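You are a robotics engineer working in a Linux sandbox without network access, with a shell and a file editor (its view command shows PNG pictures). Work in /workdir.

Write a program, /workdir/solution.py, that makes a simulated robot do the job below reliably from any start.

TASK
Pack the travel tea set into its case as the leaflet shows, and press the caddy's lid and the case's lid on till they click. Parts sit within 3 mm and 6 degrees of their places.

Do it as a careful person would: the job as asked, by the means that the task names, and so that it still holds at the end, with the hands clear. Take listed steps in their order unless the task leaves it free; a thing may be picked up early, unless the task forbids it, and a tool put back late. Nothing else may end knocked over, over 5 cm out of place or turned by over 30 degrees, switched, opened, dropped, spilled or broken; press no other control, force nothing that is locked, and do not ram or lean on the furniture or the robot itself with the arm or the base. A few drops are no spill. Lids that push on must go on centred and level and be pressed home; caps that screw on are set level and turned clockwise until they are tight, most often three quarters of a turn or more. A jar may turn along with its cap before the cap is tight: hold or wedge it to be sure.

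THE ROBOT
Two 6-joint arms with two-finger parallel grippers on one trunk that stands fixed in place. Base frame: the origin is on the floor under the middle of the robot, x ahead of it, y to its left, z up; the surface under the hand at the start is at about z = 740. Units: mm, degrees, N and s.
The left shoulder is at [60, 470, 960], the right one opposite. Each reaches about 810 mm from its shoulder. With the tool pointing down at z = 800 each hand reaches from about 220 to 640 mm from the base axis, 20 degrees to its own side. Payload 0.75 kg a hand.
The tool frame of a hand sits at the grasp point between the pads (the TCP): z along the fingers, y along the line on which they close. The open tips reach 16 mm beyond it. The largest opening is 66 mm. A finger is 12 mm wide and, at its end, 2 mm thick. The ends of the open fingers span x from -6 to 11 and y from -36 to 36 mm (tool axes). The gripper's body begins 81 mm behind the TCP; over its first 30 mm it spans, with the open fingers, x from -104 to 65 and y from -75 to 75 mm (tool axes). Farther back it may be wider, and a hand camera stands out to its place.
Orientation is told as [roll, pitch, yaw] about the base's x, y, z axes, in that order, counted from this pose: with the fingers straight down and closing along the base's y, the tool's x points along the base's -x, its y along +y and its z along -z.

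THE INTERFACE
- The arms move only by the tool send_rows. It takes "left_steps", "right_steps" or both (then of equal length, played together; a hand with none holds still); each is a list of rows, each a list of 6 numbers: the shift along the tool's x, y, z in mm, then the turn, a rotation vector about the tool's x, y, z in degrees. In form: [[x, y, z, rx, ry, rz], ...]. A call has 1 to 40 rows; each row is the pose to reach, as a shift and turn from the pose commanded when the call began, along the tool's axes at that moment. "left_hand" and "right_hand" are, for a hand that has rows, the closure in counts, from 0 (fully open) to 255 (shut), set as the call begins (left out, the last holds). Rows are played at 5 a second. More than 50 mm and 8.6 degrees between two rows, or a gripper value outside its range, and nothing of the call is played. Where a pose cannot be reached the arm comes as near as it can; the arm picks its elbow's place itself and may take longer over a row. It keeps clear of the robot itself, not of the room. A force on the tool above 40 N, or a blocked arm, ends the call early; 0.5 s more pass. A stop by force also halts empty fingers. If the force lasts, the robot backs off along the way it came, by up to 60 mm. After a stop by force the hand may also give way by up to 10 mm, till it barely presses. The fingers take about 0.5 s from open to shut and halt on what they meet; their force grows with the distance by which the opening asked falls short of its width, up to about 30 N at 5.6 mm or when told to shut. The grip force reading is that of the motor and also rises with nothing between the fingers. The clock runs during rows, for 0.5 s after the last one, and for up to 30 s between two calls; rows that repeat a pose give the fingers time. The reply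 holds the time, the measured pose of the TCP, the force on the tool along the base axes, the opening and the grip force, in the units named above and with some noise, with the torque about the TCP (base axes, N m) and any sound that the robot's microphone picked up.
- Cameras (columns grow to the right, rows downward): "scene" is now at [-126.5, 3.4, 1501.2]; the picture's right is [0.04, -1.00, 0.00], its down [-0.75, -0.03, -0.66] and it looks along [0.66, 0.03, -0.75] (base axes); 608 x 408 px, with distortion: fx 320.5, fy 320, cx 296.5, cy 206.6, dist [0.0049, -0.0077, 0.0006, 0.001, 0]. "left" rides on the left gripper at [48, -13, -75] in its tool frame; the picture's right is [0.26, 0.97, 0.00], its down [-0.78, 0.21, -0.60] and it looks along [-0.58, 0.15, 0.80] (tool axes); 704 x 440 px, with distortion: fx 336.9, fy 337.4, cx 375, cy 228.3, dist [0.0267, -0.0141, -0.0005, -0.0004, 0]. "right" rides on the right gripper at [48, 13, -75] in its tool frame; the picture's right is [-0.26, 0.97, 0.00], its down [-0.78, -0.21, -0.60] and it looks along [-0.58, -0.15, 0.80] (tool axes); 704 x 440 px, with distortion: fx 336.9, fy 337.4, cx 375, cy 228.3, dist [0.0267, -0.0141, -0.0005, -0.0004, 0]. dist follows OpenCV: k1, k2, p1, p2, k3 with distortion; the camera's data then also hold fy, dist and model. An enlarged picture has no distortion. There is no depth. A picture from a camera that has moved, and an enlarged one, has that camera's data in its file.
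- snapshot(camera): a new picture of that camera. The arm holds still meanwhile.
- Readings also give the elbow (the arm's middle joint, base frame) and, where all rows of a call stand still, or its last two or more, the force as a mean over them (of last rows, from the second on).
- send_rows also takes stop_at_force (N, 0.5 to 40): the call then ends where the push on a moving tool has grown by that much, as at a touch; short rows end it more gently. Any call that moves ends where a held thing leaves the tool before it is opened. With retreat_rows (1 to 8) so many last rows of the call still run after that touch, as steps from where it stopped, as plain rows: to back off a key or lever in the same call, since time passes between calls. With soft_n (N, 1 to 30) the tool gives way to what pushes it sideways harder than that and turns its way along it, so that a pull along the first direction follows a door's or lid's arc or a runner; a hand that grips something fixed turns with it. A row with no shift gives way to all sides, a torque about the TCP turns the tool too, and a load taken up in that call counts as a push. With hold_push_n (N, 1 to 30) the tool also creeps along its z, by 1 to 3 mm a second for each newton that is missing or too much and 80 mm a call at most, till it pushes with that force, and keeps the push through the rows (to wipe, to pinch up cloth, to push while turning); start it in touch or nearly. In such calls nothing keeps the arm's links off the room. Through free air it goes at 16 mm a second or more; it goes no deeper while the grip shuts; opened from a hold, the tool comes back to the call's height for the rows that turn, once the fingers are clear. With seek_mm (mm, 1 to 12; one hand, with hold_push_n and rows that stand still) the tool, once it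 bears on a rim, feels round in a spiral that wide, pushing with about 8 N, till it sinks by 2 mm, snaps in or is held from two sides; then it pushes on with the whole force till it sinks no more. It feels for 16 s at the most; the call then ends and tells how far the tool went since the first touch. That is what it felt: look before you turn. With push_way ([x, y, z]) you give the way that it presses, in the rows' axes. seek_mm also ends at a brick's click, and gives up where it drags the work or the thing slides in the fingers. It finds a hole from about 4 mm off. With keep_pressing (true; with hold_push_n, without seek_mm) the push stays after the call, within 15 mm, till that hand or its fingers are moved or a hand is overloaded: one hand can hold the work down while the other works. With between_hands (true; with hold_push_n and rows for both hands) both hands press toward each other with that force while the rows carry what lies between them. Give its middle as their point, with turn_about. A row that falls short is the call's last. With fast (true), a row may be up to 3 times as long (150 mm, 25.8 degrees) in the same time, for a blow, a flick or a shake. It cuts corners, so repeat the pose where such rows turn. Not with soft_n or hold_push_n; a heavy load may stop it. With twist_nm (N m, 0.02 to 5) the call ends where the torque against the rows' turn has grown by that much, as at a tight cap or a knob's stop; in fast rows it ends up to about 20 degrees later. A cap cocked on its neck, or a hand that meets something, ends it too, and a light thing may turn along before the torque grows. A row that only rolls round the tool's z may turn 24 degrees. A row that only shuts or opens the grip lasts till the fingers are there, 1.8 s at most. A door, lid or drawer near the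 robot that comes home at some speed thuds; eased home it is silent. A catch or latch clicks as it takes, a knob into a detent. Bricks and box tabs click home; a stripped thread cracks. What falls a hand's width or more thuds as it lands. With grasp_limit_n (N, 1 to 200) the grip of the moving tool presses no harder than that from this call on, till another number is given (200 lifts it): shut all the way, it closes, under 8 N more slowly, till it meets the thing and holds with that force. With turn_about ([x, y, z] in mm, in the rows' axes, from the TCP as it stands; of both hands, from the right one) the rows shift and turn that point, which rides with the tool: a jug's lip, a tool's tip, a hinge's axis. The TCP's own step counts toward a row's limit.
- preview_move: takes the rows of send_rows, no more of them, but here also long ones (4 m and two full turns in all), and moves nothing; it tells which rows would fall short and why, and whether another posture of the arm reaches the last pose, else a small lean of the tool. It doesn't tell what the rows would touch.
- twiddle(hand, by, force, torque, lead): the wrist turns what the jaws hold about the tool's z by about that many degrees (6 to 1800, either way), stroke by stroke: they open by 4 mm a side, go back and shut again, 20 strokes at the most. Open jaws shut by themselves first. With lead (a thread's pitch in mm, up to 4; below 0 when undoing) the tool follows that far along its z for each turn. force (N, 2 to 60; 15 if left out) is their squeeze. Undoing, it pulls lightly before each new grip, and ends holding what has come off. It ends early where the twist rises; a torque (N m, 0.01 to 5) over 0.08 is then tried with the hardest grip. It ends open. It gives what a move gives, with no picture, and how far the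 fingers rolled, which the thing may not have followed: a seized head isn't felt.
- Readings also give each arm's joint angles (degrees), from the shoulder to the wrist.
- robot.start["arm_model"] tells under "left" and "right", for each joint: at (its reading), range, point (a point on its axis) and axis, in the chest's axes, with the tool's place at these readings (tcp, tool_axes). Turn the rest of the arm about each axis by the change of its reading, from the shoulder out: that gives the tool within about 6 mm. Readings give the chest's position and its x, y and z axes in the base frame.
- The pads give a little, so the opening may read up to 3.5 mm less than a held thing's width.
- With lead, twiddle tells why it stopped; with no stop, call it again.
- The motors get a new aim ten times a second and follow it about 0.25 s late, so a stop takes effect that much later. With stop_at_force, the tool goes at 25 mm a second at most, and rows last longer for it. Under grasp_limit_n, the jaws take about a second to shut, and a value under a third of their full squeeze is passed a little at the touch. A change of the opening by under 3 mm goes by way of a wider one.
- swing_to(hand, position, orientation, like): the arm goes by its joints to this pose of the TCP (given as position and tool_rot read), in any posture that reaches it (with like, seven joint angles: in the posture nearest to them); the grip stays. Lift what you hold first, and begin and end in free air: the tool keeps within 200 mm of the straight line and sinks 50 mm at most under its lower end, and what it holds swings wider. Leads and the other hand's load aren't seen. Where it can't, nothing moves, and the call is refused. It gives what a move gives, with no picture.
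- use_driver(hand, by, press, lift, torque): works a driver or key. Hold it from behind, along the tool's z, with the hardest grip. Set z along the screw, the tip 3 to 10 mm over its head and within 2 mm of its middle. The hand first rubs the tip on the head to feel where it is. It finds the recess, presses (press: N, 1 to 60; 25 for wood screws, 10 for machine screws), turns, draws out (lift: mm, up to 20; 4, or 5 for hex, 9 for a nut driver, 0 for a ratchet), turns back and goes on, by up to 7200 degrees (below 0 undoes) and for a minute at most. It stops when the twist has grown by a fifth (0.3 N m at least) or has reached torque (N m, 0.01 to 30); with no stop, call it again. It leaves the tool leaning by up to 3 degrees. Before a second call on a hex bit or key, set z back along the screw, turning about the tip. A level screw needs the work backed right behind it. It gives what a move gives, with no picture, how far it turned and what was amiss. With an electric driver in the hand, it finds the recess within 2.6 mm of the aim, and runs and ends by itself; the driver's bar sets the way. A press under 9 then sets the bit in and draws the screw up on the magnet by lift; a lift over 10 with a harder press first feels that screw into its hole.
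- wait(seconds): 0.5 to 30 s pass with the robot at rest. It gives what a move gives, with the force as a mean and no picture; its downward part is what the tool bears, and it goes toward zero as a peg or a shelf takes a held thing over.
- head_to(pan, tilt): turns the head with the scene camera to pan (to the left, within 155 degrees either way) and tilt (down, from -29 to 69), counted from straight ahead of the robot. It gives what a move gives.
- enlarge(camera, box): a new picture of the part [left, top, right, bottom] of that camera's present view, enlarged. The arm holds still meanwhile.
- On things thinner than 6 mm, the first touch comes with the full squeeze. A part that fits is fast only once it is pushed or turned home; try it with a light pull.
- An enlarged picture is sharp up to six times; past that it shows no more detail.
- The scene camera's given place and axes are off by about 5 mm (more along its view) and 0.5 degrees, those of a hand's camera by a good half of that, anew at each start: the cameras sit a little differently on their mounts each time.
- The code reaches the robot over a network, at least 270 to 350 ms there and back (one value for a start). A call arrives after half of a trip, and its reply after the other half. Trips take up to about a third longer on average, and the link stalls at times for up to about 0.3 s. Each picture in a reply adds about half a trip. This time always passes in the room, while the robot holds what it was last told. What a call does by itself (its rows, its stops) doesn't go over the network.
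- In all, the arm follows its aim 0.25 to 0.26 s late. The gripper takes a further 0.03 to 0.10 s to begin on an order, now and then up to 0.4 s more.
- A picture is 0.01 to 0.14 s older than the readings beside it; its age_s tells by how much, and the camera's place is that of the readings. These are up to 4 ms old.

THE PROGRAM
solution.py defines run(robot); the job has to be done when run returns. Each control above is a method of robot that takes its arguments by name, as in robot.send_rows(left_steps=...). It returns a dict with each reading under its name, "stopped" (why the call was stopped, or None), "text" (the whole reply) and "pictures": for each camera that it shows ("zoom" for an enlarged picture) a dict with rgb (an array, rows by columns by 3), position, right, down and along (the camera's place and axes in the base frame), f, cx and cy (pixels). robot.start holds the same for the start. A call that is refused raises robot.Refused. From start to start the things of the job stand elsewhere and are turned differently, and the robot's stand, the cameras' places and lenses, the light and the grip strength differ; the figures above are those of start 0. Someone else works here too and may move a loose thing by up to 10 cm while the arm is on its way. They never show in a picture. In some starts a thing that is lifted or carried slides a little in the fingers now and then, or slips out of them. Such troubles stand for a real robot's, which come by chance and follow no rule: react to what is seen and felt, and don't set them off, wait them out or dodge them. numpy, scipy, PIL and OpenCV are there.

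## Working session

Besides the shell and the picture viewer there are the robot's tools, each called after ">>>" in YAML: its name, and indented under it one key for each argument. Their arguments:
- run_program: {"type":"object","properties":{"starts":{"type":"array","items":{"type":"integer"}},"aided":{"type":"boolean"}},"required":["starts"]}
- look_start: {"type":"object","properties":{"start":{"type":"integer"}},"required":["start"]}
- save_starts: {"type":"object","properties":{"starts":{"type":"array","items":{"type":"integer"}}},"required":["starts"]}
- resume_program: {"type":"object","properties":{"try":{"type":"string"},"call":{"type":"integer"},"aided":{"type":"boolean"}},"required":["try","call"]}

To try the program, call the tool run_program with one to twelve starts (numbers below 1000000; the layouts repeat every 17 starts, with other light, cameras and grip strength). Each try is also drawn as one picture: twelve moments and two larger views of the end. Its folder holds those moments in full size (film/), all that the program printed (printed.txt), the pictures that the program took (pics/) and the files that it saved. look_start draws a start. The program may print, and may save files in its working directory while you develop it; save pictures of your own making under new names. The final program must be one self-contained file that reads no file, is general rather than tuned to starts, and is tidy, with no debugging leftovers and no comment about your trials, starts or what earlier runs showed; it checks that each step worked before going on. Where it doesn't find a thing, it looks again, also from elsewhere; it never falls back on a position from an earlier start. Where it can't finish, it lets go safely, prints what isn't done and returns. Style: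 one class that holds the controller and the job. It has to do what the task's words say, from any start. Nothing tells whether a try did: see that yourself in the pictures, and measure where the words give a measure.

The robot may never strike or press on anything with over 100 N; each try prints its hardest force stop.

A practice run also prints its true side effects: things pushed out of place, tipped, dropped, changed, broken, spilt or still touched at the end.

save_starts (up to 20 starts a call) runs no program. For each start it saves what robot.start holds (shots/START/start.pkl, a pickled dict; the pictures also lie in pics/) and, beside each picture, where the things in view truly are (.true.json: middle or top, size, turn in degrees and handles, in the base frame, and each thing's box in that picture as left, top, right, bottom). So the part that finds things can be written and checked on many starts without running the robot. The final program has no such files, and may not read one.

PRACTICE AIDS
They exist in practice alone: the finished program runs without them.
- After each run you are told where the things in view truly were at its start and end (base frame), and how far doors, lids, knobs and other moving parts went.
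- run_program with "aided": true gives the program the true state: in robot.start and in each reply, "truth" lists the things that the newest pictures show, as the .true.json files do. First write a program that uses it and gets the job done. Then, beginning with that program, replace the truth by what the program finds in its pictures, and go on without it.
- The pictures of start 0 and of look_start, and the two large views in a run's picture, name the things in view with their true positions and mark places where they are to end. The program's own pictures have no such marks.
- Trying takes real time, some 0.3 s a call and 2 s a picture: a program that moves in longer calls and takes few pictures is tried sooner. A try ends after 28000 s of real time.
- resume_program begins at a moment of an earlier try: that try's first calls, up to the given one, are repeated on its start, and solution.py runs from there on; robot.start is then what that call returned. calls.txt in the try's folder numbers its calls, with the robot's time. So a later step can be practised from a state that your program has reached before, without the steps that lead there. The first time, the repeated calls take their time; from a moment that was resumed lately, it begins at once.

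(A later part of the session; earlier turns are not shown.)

```bash
cd /workdir; cut -c1-230 runs/017_start17/log.txt | head -110
```

```text
[10 5s]     identify 16 lost [] case 0.83/372 [-11.1  3.8  0. ] t0/0 | persimmon 0.76/72 [-10.5  3.3 -0. ] t0/0
[12 17s]     identify 3 lost [] cup 0.83/90 [-6.  6.4 -0. ] t0/0 | cup 0.73/90 [-3.7 5.2 -0. ] t0/0
[14 24s]     identify 4 lost [] persimmon 0.80/72 [-1.5 -0.4 -0. ] t0/0 | cup 0.83/72 [-1.  0.7 -0. ] t0/0
[18 36s]     identify 3 lost [] strainer 0.73/134 [-4.1 -0.4 0. ] t0/0 | case lid 0.69/284 [-2.3 -0.7 -0. ] t0/0
[20 43s]     identify 4 lost [] persimmon 0.75/72 [ 0.4 -0.5 -0.1] t0/0 | scoop 0.76/171 [-2.3 -0.1 0.5] t0/0
[20 43s]   grasp teapot lid [352. -73.] right lean 0 cost 0
[22 52s]     see teapot lid 0.67/96 [ 0.3 -0.9 0.1] t0/0
[24 54s]     see teapot lid 0.64/96 [ 0.4 -0.7 0.1] t0/0
[29 62s]    width 16.3
[31 64s]     see teapot lid 0.57/73 [ 0.4 -1.2 0.8] t1/0
[33 69s]     see teapot lid 0.57/73 [-1.4 -1.7 0. ] t0/1
[39 77s]     see teapot lid 0.66/96 [-2.1 -1. -0. ] t0/0
[39 77s]   grasp cup [373. 109.] left lean 0 cost 0
[43 86s]     see cup 0.83/72 [ 2.4 -0.1 -0.1] t0/0
[45 88s]     see cup 0.76/72 [ 3. -0.3 -0. ] t0/0
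[53 101s]    width 49.9
[55 102s]     see cup 0.72/58 [ 3.2 -1.  0.4] t1/1
[57 105s]     see cup 0.66/58 [ 4.1 -0.6 0.9] t0/1
[63 114s]     see cup 0.81/72 [ 3.4 -0.3 0.1] t0/0
[63 114s]   grasp persimmon [378.  41.] left lean 0 cost 0
[65 117s]     see persimmon 0.77/72 [ 2.5 -0.9 -0.2] t0/0
[67 119s]     see persimmon 0.70/72 [ 2.6 -0.8 -0.1] t0/0
[72 127s]    width 36.4
[74 129s]     see persimmon 0.57/64 [ 2.2 -0.4 0.8] t1/0
[76 132s]     see persimmon 0.54/64 [ 3.2 -0.8 1.3] t0/1
[82 140s]     see persimmon 0.76/72 [ 4.2 -1.1 -0. ] t0/0
[82 140s]   grasp case [527. -22.] right lean 5 cost 7
[86 150s]     see case 0.82/343 [ 1.7 -1.4 0. ] t0/0
[88 152s]     see case 0.79/319 [ 1.8 -1.2 -0.1] t0/0
[94 162s] setback: the fingers did not get down round the case
[103 168s]     identify 16 lost [] case 0.82/372 [ 1.7 -1.1 0.1] t0/0 | strainer 0.80/152 [-2.2 -1.2 0.1] t0/0
[103 168s]   grasp case [527. -21.] right lean 5 cost 7
[105 180s]     see case 0.82/262 [ 1.7 -1.4 0.2] t0/0
[107 183s]     see case 0.79/202 [ 1.3 -1.2 0.2] t0/0
[113 192s]    width 14.9
[119 202s]     see case 0.81/249 [ 2.3 -0.6 0.2] t0/0
[119 202s]   grasp pitcher [ 370. -206.] right lean 5 cost 9
[121 206s]     see pitcher 0.65/126 [ 0.4 -1.2 0.3] t0/0
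[123 208s]     see pitcher 0.66/122 [ 0.2 -1.2 0.3] t0/0
[130 219s]    width 1.5
[132 221s]     see pitcher 0.66/64 [ 0.7 -1. -0.2] t0/0
[133 224s]   STOPPED stopped in row 8 (right hand): the held thing left the tool; the commanded pose is now the measured one
[133 224s] setback: the pitcher slipped out of the fingers
[142 229s]     identify 16 lost [] case 0.82/372 [ 1.5 -0.4 0.4] t0/0 | strainer 0.80/152 [-1.7 -1.  0.1] t0/0
[142 229s]   grasp pitcher [ 309. -152.] right lean 5 cost 9
[144 240s]     see pitcher 0.09/118 [-77.4  2.  0.5] t0/0
[144 240s] setback: the pitcher is not where it was
[153 245s]     identify 16 lost [] case 0.82/372 [ 1.4 -0.3 0.6] t0/0 | strainer 0.80/152 [-1.5 -0.9 0.1] t0/0
[153 245s]   grasp pitcher [ 387. -155.] right lean 5 cost 9
[155 257s]     see pitcher 0.67/122 [ 1.2 -0.5 0.5] t0/0
[157 259s]     see pitcher 0.62/103 [ 1.1 -0.4 0.4] t0/0
[162 268s]    width 1.8
[164 269s]     see pitcher 0.58/80 [ 0.5 -1.5 -0.3] t2/0
[166 273s]     see case 0.75/200 [ 1.4 -0.4 0.7] t0/0 | pitcher 0.49/80 [ 1.5 -0.1 0.6] t0/2
[168 275s]     see case 0.78/159 [ 1.2 -0.4 0.6] t0/0 | pitcher 0.48/80 [ 0.8 -0.2 0.1] t1/2
[175 286s]   lower 24 [ 0.5  2.3  4.3  0.8 -0.4  0.2]
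[177 287s]     see case 0.78/163 [ 1.3 -0.6 0.5] t0/0 | pitcher 0.48/80 [ 1.6 -0.4 0.7] t1/2
[182 295s]   lower 24 [ 0.6  1.1  1.7  0.2 -0.1  0.1]
[183 297s]   lower 15 [-0.6 -1.1 -4.8 -0.   0.2  0.1]
[184 299s]   lower 0.5 [ 0.  -0.9  0.9  0.1  0.   0.3]
[188 304s]     see case 0.75/252 [ 1.2 -0.6 0.6] t0/0 | pitcher 0.55/116 [ 2.6 -0.3 0.6] t1/0
[188 304s]   seated [ 0.5 -0.9 -0.6 -0.2  0.5 90. ] 0.6203066651685428
[188 304s] packed: pitcher
[188 304s]   grasp teapot [ 377. -346.] right lean 5 cost 9
[190 308s]     see teapot 0.59/200 [-0.6 -1. -0.3] t0/0
[192 310s]     see teapot 0.58/187 [-0.7 -0.8 -0.4] t0/0
[198 320s]    width 2.5
[200 322s]     see teapot 0.40/98 [-1.1 -0.8 -0.1] t0/0
[202 327s]     see case 0.79/106 [ 1.5 -0.7 0.8] t0/0 | pitcher 0.67/24 [ 2.9 -0.4 0.6] t1/0 | teapot 0.49/99 [ 2.1 -1.7 0.2] t1/1
[204 329s]     see case 0.69/92 [ 1.7 -0.9 0.8] t0/0 | pitcher 0.55/59 [ 3.1 -0.6 0.7] t1/0 | teapot 0.49/99 [ 2.7 -1.1 0.3] t0/1
[207 334s]   lower 30 [ 0.5  1.7  4.7  0.3 -0.1  0.1]
[209 336s]     see case 0.70/93 [ 1.6 -0.7 0.8] t0/0 | pitcher 0.56/65 [ 3.3 -0.4 0.8] t1/0 | teapot 0.50/99 [ 2.5 -1.4 0.3] t1/1
[216 347s]   lower 30 [ 0.1 -1.1 -1.1 -0.2  0.  -0. ]
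[217 349s]   lower 21 [-0.  -1.1 -0.9 -0.3 -0.  -0.1]
[218 351s]   lower 0.5 [-0.5 -0.4 -0.6 -0.2  0.1 -0.3]
[222 356s]     see case 0.76/153 [ 1.7 -0.7 0.7] t0/0 | teapot 0.61/197 [ 2.1 -0.7 0.3] t0/0
[222 356s]   seated [ -1.7  -0.6  -0.6   0.5  -0.7 180. ] 0.3380137668737149
[222 356s] packed: teapot
[222 356s]   grasp strainer [ 417. -507.] right lean 10 cost 13
[224 363s]     see strainer 0.64/141 [-1.3 -0.7 0.3] t0/0
[226 365s]     see strainer 0.66/126 [-1.5 -0.8 0.3] t0/0
[232 374s]    width 7.3
[234 376s]     see strainer 0.54/73 [-1. -0.8 -0.2] t1/0
[236 382s]     see case 0.75/108 [ 1.5 -0.8 0.5] t0/0 | teapot 0.64/26 [ 2. -0.8 0.1] t0/0 | strainer 0.62/73 [ 2.4 -1.  1.4] t1/1
[238 384s]     see case 0.69/86 [ 1.6 -0.8 0.5] t0/0 | teapot 0.53/88 [ 2.1 -0.9 -0. ] t0/0 | strainer 0.61/73 [ 2. -0.6 1.4] t0/0
[245 395s]   lower 23 [-0.1 -1.6 -5.  -0.3 -0.  -0.2]
[246 397s]   lower 14 [-0.2  0.6  0.2 -0.1  0.   0.2]
[247 398s]   lower 10 [ 0.9  0.4  2.4 -0.  -0.2 -0.3]
[251 403s]     see case 0.74/118 [ 1.7 -0.8 0.6] t0/0 | strainer 0.74/130 [ 2.1 -0.7 0.6] t1/0
[251 403s]   seated [  -0.1    0.2   -0.2   -0.8    1.3 -180. ] 0.6022013422293125
[251 403s] packed: strainer
[251 403s]   grasp teapot lid [ 477. -410.] right lean 15 cost 23
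[253 408s]     see teapot lid 0.67/96 [-0.3 -1.2 0.1] t0/0
[255 410s]     see teapot lid 0.65/96 [-0.4 -0.9 0.1] t0/0
[259 417s]    width 16.3
[261 419s]     see teapot lid 0.55/76 [ 0.2 -1.6 0.8] t0/1
[263 424s]     see case 0.71/85 [ 1.6 -0.8 0.6] t0/0 | strainer none
[263 424s] setback: the strainer is not where it was
[265 429s]     see teapot lid 0.54/76 [ 0.4 -1.8 -0.2] t0/0
[271 437s]     see teapot lid 0.67/96 [ 0.5 -0.9 0. ] t0/0
[280 442s]     identify 13 lost [] case 0.82/333 [ 1.3 -0.6 1. ] t0/0 | persimmon 0.78/72 [ 3.8 0.1 -0.1] t0/0
[280 442s]   grasp teapot lid [ 476. -410.] right lean 15 cost 23
[282 452s]     see teapot lid 0.67/96 [ 0.8 -1.1 0.2] t0/0
[284 455s]     see teapot lid 0.66/96 [ 0.5 -1.  0.1] t0/0
[290 464s]    width 16.2
[292 466s]     see teapot lid 0.53/76 [-0.2 -1.6 0.8] t0/0
[294 471s]     see case 0.73/90 [ 1.4 -0.7 0.9] t0/0 | strainer none
[294 471s] setback: the strainer is not where it was
[296 476s]     see teapot lid 0.56/76 [ 0.2 -1.  1. ] t0/0
[302 484s]     see teapot lid 0.67/96 [ 0.6 -1.2 0.1] t0/0
```

```bash
cd /workdir && ls && wc -l p[0-9]_*.py devwrap.py
```

```text
__pycache__
base.py
build.sh
calib.py
dev.py
devwrap.py
dry.py
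dryall.sh
e0.py
e1.py
e2.py
e3.py
e3b.py
e4.py
ed.py
exp.py
fake.py
fits004.pkl
kin.py
lib.py
mont.py
o.txt
old_p6.txt
p1_math.py
p2_shapes.py
p3_models.py
p4_vision.py
p5_world.py
p6_job.py
pics
runs
shots
show.py
solution.py
start0
t1.py
t10.py
t11.py
t12.py
t13.py
t14.py
t2.py
t3.py
t4.py
t5.py
t6.py
t7.py
t8.py
t9.py
v
  109 p1_math.py
  128 p2_shapes.py
   92 p3_models.py
  236 p4_vision.py
  236 p5_world.py
  608 p6_job.py
   53 devwrap.py
 1462 total
```

```bash
cd /workdir && cat p1_math.py p2_shapes.py p3_models.py
```

```text
"""Packs the travel tea set into its case, in the order of the leaflet.

Lengths are in mm and angles in degrees. A pose is a 4 x 4 matrix in the base frame; a part's
own frame lies in the middle of its underside, with z up.
"""
from collections import Counter, namedtuple
from itertools import permutations, product, takewhile

import cv2
import numpy as np
from scipy.linalg import block_diag
from scipy.signal import correlate
from scipy.spatial import KDTree
from scipy.spatial.transform import Rotation

X, Y, Z = np.eye(3)
RAD = np.pi / 180
TABLE = 740.0
WORK_AREA = np.array([[220, -640], [760, 660]], float)   # the corners of what is searched


# ---------------------------------------------------------------- poses

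def rot(vector):
    return cv2.Rodrigues(np.asarray(vector, float) * RAD)[0]


def rotvec(matrix):
    return Rotation.from_matrix(matrix[:3, :3]).as_rotvec(degrees=True)


def pose(position=(0, 0, 0), rotation=np.eye(3)):
    result = np.eye(4)
    result[:3, :3], result[:3, 3] = rotation, position
    return result


def upright(x, y, z, yaw=0.0):
    return pose((x, y, z), rot(Z * yaw))


def inverse(frame):
    return pose(-frame[:3, 3] @ frame[:3, :3], frame[:3, :3].T)


def apply(frame, points):
    return np.asarray(points, float) @ frame[:3, :3].T + frame[:3, 3]


def nudged(frame, twist):
    """The pose shifted, and turned about its own origin, along the outer axes."""
    return pose(frame[:3, 3] + twist[:3], rot(twist[3:]) @ frame[:3, :3])


def shifted(frame, shift):
    return pose(frame[:3, 3] + shift, frame[:3, :3])


def gap(start, end):
    """The twist with which nudged() takes start to end."""
    return np.r_[end[:3, 3] - start[:3, 3], rotvec(end[:3, :3] @ start[:3, :3].T)]


def lever(arm):
    """Takes a twist about one point to the same twist about a point that lies arm away."""
    result = np.eye(6)
    result[:3, 3:] = np.cross(np.eye(3), arm).T * RAD
    return result


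def both(rotation):
    """Takes a twist from the axes of this rotation to the outer ones."""
    return np.kron(np.eye(2), rotation[:3, :3])


def yaw_of(frame):
    return np.arctan2(frame[1, 0], frame[0, 0]) / RAD


def tilt_of(frame):
    return np.arccos(np.clip(frame[2, 2], -1, 1)) / RAD


def wrapped(angle, period=360.0):
    return (angle + period / 2) % period - period / 2


def norm(vectors):
    return np.linalg.norm(vectors, axis=-1)


def unit(vectors):
    return vectors / (norm(vectors)[..., None] + 1e-9)


def spread(shift, turn):
    """Covariance of a twist from standard deviations (one for all axes, or one for each)."""
    return np.diag(np.r_[np.broadcast_to(shift, 3), np.broadcast_to(turn, 3)].astype(float) ** 2)



def doubt_on_table(shift, turn):
    return spread((shift, shift, 0.2), (0.1, 0.1, turn))


def level_grid(z, pitch):
    """Points all over the work area at one height; rows run along x and columns along y."""
    x, y = np.meshgrid(*[np.arange(low, high, pitch) for low, high in WORK_AREA.T], indexing='ij')
    return np.dstack([x, y, np.full_like(x, z)])

# ---------------------------------------------------------------- shapes
# An edge is a set of rows: point (3), tangent (3), outward way (3), rounding radius, and the
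# step in brightness going outward (1 brighter, -1 darker, 0 not known).

def edge_rows(points, tangents, outward, rounding, step):
    rows = np.zeros((len(points), 11))
    rows[:, :3], rows[:, 3:6], rows[:, 6:9] = points, tangents, outward
    rows[:, 9], rows[:, 10] = rounding, step
    return rows


def ring(radius, z, step=0, rounding=0.0, centre=(0, 0), count=72):
    angle = (np.arange(count) + 0.5) * 2 * np.pi / count
    out = np.c_[np.cos(angle), np.sin(angle), np.zeros(count)]
    return edge_rows(out * radius + [*centre, z], np.cross(Z, out), out, rounding, step)


def circle(radius, z, count=12):
    return ring(radius, z, count=count)[:, :3]


def line(start, end, outward, step=0, rounding=0.0, pitch=4.0):
    start, end = np.array(start, float), np.array(end, float)
    count = max(2, round(norm(end - start) / pitch))
    share = (np.arange(count)[:, None] + 0.5) / count
    return edge_rows(start + share * (end - start), unit(end - start), outward, rounding, step)


def rectangle(half_x, half_y, z, step=0, rounding=0.0, centre=(0, 0), corner=0.0, pitch=4.0):
    middle = np.array([*centre, z], float)
    sides = [(X, half_x, Y, half_y), (-X, half_x, Y, half_y), (Y, half_y, X, half_x), (-Y, half_y, X, half_x)]
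    return np.vstack([line(middle + out * far - way * (half - corner), middle + out * far + way * (half - corner),
                           out, step, rounding, pitch) for out, far, way, half in sides])


def trough_end(x, radius):
    """The U at the end of the scoop's trough."""
    angle = np.linspace(0, np.pi, 14)
    out = np.c_[np.zeros(14), np.cos(angle), -np.sin(angle)]
    return edge_rows(out * radius + [x, 0, 11], np.cross(X, out), out, 0, 0)


def in_box(points, low, high):
    return np.all((points > low) & (points < high), axis=-1)


class Shape:
    """What a thing looks like (its edges) and the room that it takes (solid)."""

    def __init__(self, edges, radius, height, solid, box=(0, 0), period=0, hollow=False):
        self.fixed_edges = np.vstack(edges)
        self.radius, self.height, self.solid = radius, height, solid
        self.box = np.array(box, float)   # half its length and width, unless it is round
        self.period = period              # the turn after which it looks the same, unless it is round
        self.hollow = hollow              # whether it leaves all its own edges in sight
        self.outline = rectangle(*box, 0, pitch=10)[:, :3] if period else circle(radius, 0, 16)

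    def twin(self, frame):
        """The turn nearest to this frame's among those that do not show on the thing."""
        yaw = yaw_of(frame)
        return upright(0, 0, 0, yaw - wrapped(yaw, self.period) if self.period else yaw)

    def distance(self, points):
        """How far points lie outside its footprint."""
        if not self.box.any():
            return norm(points[..., :2]) - self.radius
        beyond = np.abs(points[..., :2]) - self.box
        return norm(np.maximum(beyond, 0)) + np.minimum(beyond.max(axis=-1), 0)

    def edges(self, eye):
        return self.fixed_edges

    def hides(self, points, eye, start=1.6):
        """Which of these points lie behind the thing, seen from the eye (all in its own frame)."""
        way = unit(eye - points)
        to_middle = Z * self.height / 2 - points
        ball = np.hypot(self.radius, self.height / 2)
        nearest = np.sum(to_middle * way, axis=1)
        hidden = np.zeros(len(points), bool)
        near = (norm(to_middle - nearest[:, None] * way) < ball) & (nearest > -ball)
        along = np.maximum(nearest[near] - ball, start)[:, None] + np.arange(0, 2 * ball, max(0.9, ball / 70))
        along = np.minimum(along, norm(eye - points[near])[:, None])
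        hidden[near] = self.solid(points[near, None] + along[..., None] * way[near, None]).any(axis=1)
        return hidden


class Round(Shape):
    """A turned part, given by its half section; flanks are the walls whose outline shows."""
    FINE = 4

    def __init__(self, section, rings, flanks=(), clear=False):
        self.section, self.flanks = np.array(section, float), flanks
        radius, height = self.section.max(axis=0)
        self.filled = np.zeros((int(height * self.FINE) + 4, int(radius * self.FINE) + 4), np.uint8)
        if not clear:
            cv2.fillPoly(self.filled, [np.int32(self.section * self.FINE + [0, 1])], 1)
            self.filled = cv2.erode(self.filled, np.ones((3, 3), np.uint8))
        super().__init__(rings, radius, height, self.within)

    def within(self, points):
        row = np.clip(points[..., 2] * self.FINE + 1, 0, len(self.filled) - 1).astype(int)
        column = np.minimum(np.hypot(points[..., 0], points[..., 1]) * self.FINE, self.filled.shape[1] - 1)
        return self.filled[row, column.astype(int)] > 0

    def edges(self, eye):
        rows = [self.fixed_edges]
        for (r0, z0), (r1, z1) in self.flanks:
            cosine = (r0 + (eye[2] - z0) * (r1 - r0) / (z1 - z0)) / (np.hypot(eye[0], eye[1]) + 1e-9)
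            for side in (-1, 1) if abs(cosine) < 0.9 else ():
                angle = np.arctan2(eye[1], eye[0]) + side * np.arccos(cosine)
                out = np.array([np.cos(angle), np.sin(angle), 0])
                rows.append(line(out * r0 + Z * z0, out * r1 + Z * z1, out, pitch=3.0))
        return np.vstack(rows)


class Fruit(Shape):
    """A plump thing: its outline runs lower on the side that faces the eye."""

    def __init__(self, radius, height, outline, slant):
        super().__init__([outline], radius, height, lambda p: norm(p - Z * height / 2) < height / 2, hollow=True)
        self.slant = slant

    def edges(self, eye):
        rows = self.fixed_edges.copy()
        facing = np.sum(unit(eye - rows[:, :3]) * rows[:, 6:9], axis=1)
        rows[:, 2] -= self.slant * np.clip(4 * facing, -1, 1)
        return rows

FOAM_TOP = 38.0
WELLS = {'pot': (-61, 20.5, 37, 8), 'cups 1': (12, 33, 25, 14.5), 'cups 2': (72, 33, 25, 14.5),
         'persimmon': (16, -32, 20, 24), 'caddy': (72, -30, 23, 8)}   # x, y, radius, floor
SLOT = (-56, -42, 44, 12, 31)                                         # x, y, half length, half width, floor

SHAPES = {
    'case': Shape(
        [ring(r, FOAM_TOP, 1, centre=(x, y), count=round(1.5 * r)) for x, y, r, _ in WELLS.values()]
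        + [rectangle(*SLOT[2:4], FOAM_TOP, 1, centre=SLOT[:2], corner=2),
           rectangle(105, 65, FOAM_TOP, -1, corner=7, pitch=5)],
        130, FOAM_TOP, lambda p: in_box(p, (-104, -64, 0), (104, 64, FOAM_TOP - 1)), box=(110, 70), period=360),
    'pitcher': Round(
        [(0, 0), (34, 0), (36, 2), (36, 55), (33.5, 55), (33.5, 4), (0, 4)],
        [ring(35, 54, 0, 1.2), ring(35, 54, 0, -1.2)], clear=True),
    'teapot': Round(
        [(0, 0), (30, 0), (32.5, 3), (32.5, 36), (37, 36), (37, 46), (33.5, 46), (33.5, 39), (29.5, 39), (29.5, 4), (0, 4)],
        [ring(36.5, 45.5, -1, 0.5), ring(33.5, 46, 1), ring(29.5, 39, 1)], [((32.5, 4), (32.5, 34))]),
    'strainer': Round(
        [(0, 0), (28.5, 0), (28.5, 28), (32.5, 28), (32.5, 30), (25.5, 30), (25.5, 3), (0, 3)],
        [ring(32.5, 30, -1), ring(25.5, 30, 1)], [((28.5, 2), (28.5, 26))]),
    'teapot lid': Round(
        [(0, 0), (24, 0), (24, 6), (32.5, 6), (32.5, 8), (6, 15), (5, 18), (7.5, 20), (7.5, 26), (6, 28), (0, 28)],
        [ring(32, 7.5, -1, 0.5), ring(6, 28, 0, count=24)]),
    'cup': Round(
        [(0, 0), (15, 0), (15, 3), (17, 3), (26, 30), (24.3, 30), (15.3, 5), (0, 5)],
        [ring(25.5, 29.5, -1, 0.5)], [((17, 3), (26, 30))]),
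    'caddy': Round(
        [(0, 0), (22, 0), (22, 47), (19.3, 47), (19.3, 57.5), (0, 57.5)],
        [ring(18.6, 57.8, 1), ring(21.9, 47), ring(22.1, 0.4, 1)], [((22.1, 2), (22.1, 44))]),
    'caddy lid': Round(
        [(0, 0), (22.4, 0), (22.4, 14.5), (21, 16), (0, 16)],
        [ring(20.9, 16.2), ring(22.3, 14.4), ring(22.3, 0.3)], [((22.3, 1), (22.3, 14))]),
    'persimmon': Fruit(18.9, 30, ring(7.2, 14.7, 0, 11.7), 3.2),
    'scoop': Shape(
        [line((-42, y, 17), (42, y, 17), Y * way, -1, pitch=3) for y, way in ((11, 1), (8.5, -1), (-8.5, 1), (-11, -1))]
        + [line((x, y - 1, 17), (x, y + 1, 17), X * np.sign(x), -1, pitch=0.5) for x in (-43, 43) for y in (-9.75, 9.75)]
        + [trough_end(x, radius) for x in (-43, 43) for radius in (8.5, 11)],
        45, 17, lambda p: (in_box(p, (-42.7, -11, 0), (42.7, 11, 16.7))
                           & (np.abs(np.hypot(p[..., 1], np.minimum(p[..., 2] - 11, 0)) - 9.75) < 1)), box=(43, 11), period=180),
    'case lid': Shape(
        [rectangle(109.7, 69.7, 68.6, corner=9, pitch=7), rectangle(110, 70, 0.3, corner=9, pitch=8),
         rectangle(43, 6.8, 90.2, 0, 2, corner=1, pitch=3)]
        + [rectangle(30.2, 10.2, 68.6, -1, centre=(0, y), corner=1, pitch=2.5) for y in (-42.1, 42.1)],
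        130, 92, lambda p: in_box(p, (-109, -69, 0), (109, 69, 67.8)) | in_box(p, (-44, -8, 0), (44, 8, 91)),
        box=(110, 70), period=180),
}

# Spots on each thing that show from above, their shade against the table's, and how much it varies.
Colour = namedtuple('Colour', 'spots shade leeway')
COLOURS = {
    'case': Colour([(x, y, FOAM_TOP) for x, y in [(-100, -20), (-100, 58), (-60, -23), (-20, -15), (-20, 55), (-6, -58),
                                                  (42, 0), (42, 58), (44, -56), (98, -58), (100, 0)]],
                   (0.34, -0.35, 0.2), (0.07, 0.07, 0.25)),
    'case lid': Colour(list(product((-90, -65, 65, 90), (-45, 0, 45), [68])), (0.14, 0.16, -0.13), (0.06, 0.05, 0.25)),
    'pitcher': Colour(circle(35, 54), (0.27, -0.29, 0), (0.12, 0.12, 0.4)),
    'teapot': Colour(circle(35, 46), (0.02, 0.01, 0.33), (0.05, 0.05, 0.2)),
    'strainer': Colour(circle(29, 30), (0.19, 0.09, 0.57), (0.06, 0.06, 0.22)),
    'teapot lid': Colour(circle(22, 10), (0.01, 0, 0.4), (0.05, 0.05, 0.2)),
    'cup': Colour(circle(16, 29), (0.18, 0.07, 0.2), (0.05, 0.05, 0.3)),
    'caddy': Colour(circle(10, 57), (0.66, -0.93, -1.35), (0.25, 0.3, 0.5)),
    'caddy lid': Colour(circle(12, 16), (0.27, -0.2, 0.25), (0.13, 0.3, 0.55)),
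    'persimmon': Colour(circle(14, 20), (0.63, -0.33, -0.15), (0.17, 0.14, 0.3)),
    'scoop': Colour(list(product((-35, -15, 15, 35), (-6, 0, 6), [17])), (0.31, -0.22, -0.37), (0.09, 0.09, 0.35)),
}


def fingers(opening):
    """The two fingers, about the point between their tips; their inner faces draw apart toward the hand."""
    def solid(points):
        back, x, y = -points[..., 2], points[..., 0], np.abs(points[..., 1]) - opening / 2
        bulge = np.clip(back - 42, 0, 12) * 0.85
        return ((back > -1) & (back < 85) & (y > 0.1 * back - 1) & (y < np.minimum(2.5 + 0.46 * back, 28))
                & (x > -6.2 - 0.37 * back) & (x < np.minimum(6 + 0.19 * back + bulge, 27)))

    def spot(x, y, back):
        return [x, side * (y + opening / 2), -back]
    edges = []
    for side in (-1, 1):
        edges += [line(spot(5.2, 1.75, 1), spot(11.5, 16.9, 34), X + side * Y, 1, pitch=1.5),
                  line(spot(-5.5, 0.1, 1), spot(-17.7, 3.5, 34), -X - side * Y, 1, pitch=1.5),
                  line(spot(-4.5, 0, 0), spot(4.4, 0, 0), Z - side * Y, 1, pitch=0.5)]
    return Shape(edges, 64, -84, solid, hollow=True)


def hand_points(opening):
    """Points on the outside of the fingers and under the gripper's body."""
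    finger = [(x, side * (opening / 2 + y), -back)
              for back in (0, 8, 16, 28, 42, 60, 80) for side in (-1, 1)
              for x in (-6 - 0.37 * back, 0, 6 + 0.3 * back) for y in (0.1 * back, min(2 + 0.46 * back, 28))]
    body = [(x, y, -z) for x in np.linspace(-108, 62, 8) for y in np.linspace(-75, 75, 7) for z in (95, 127)]
    return np.array(finger + body + [(52, y, -82) for y in (-25, 0, 25)], float)
```

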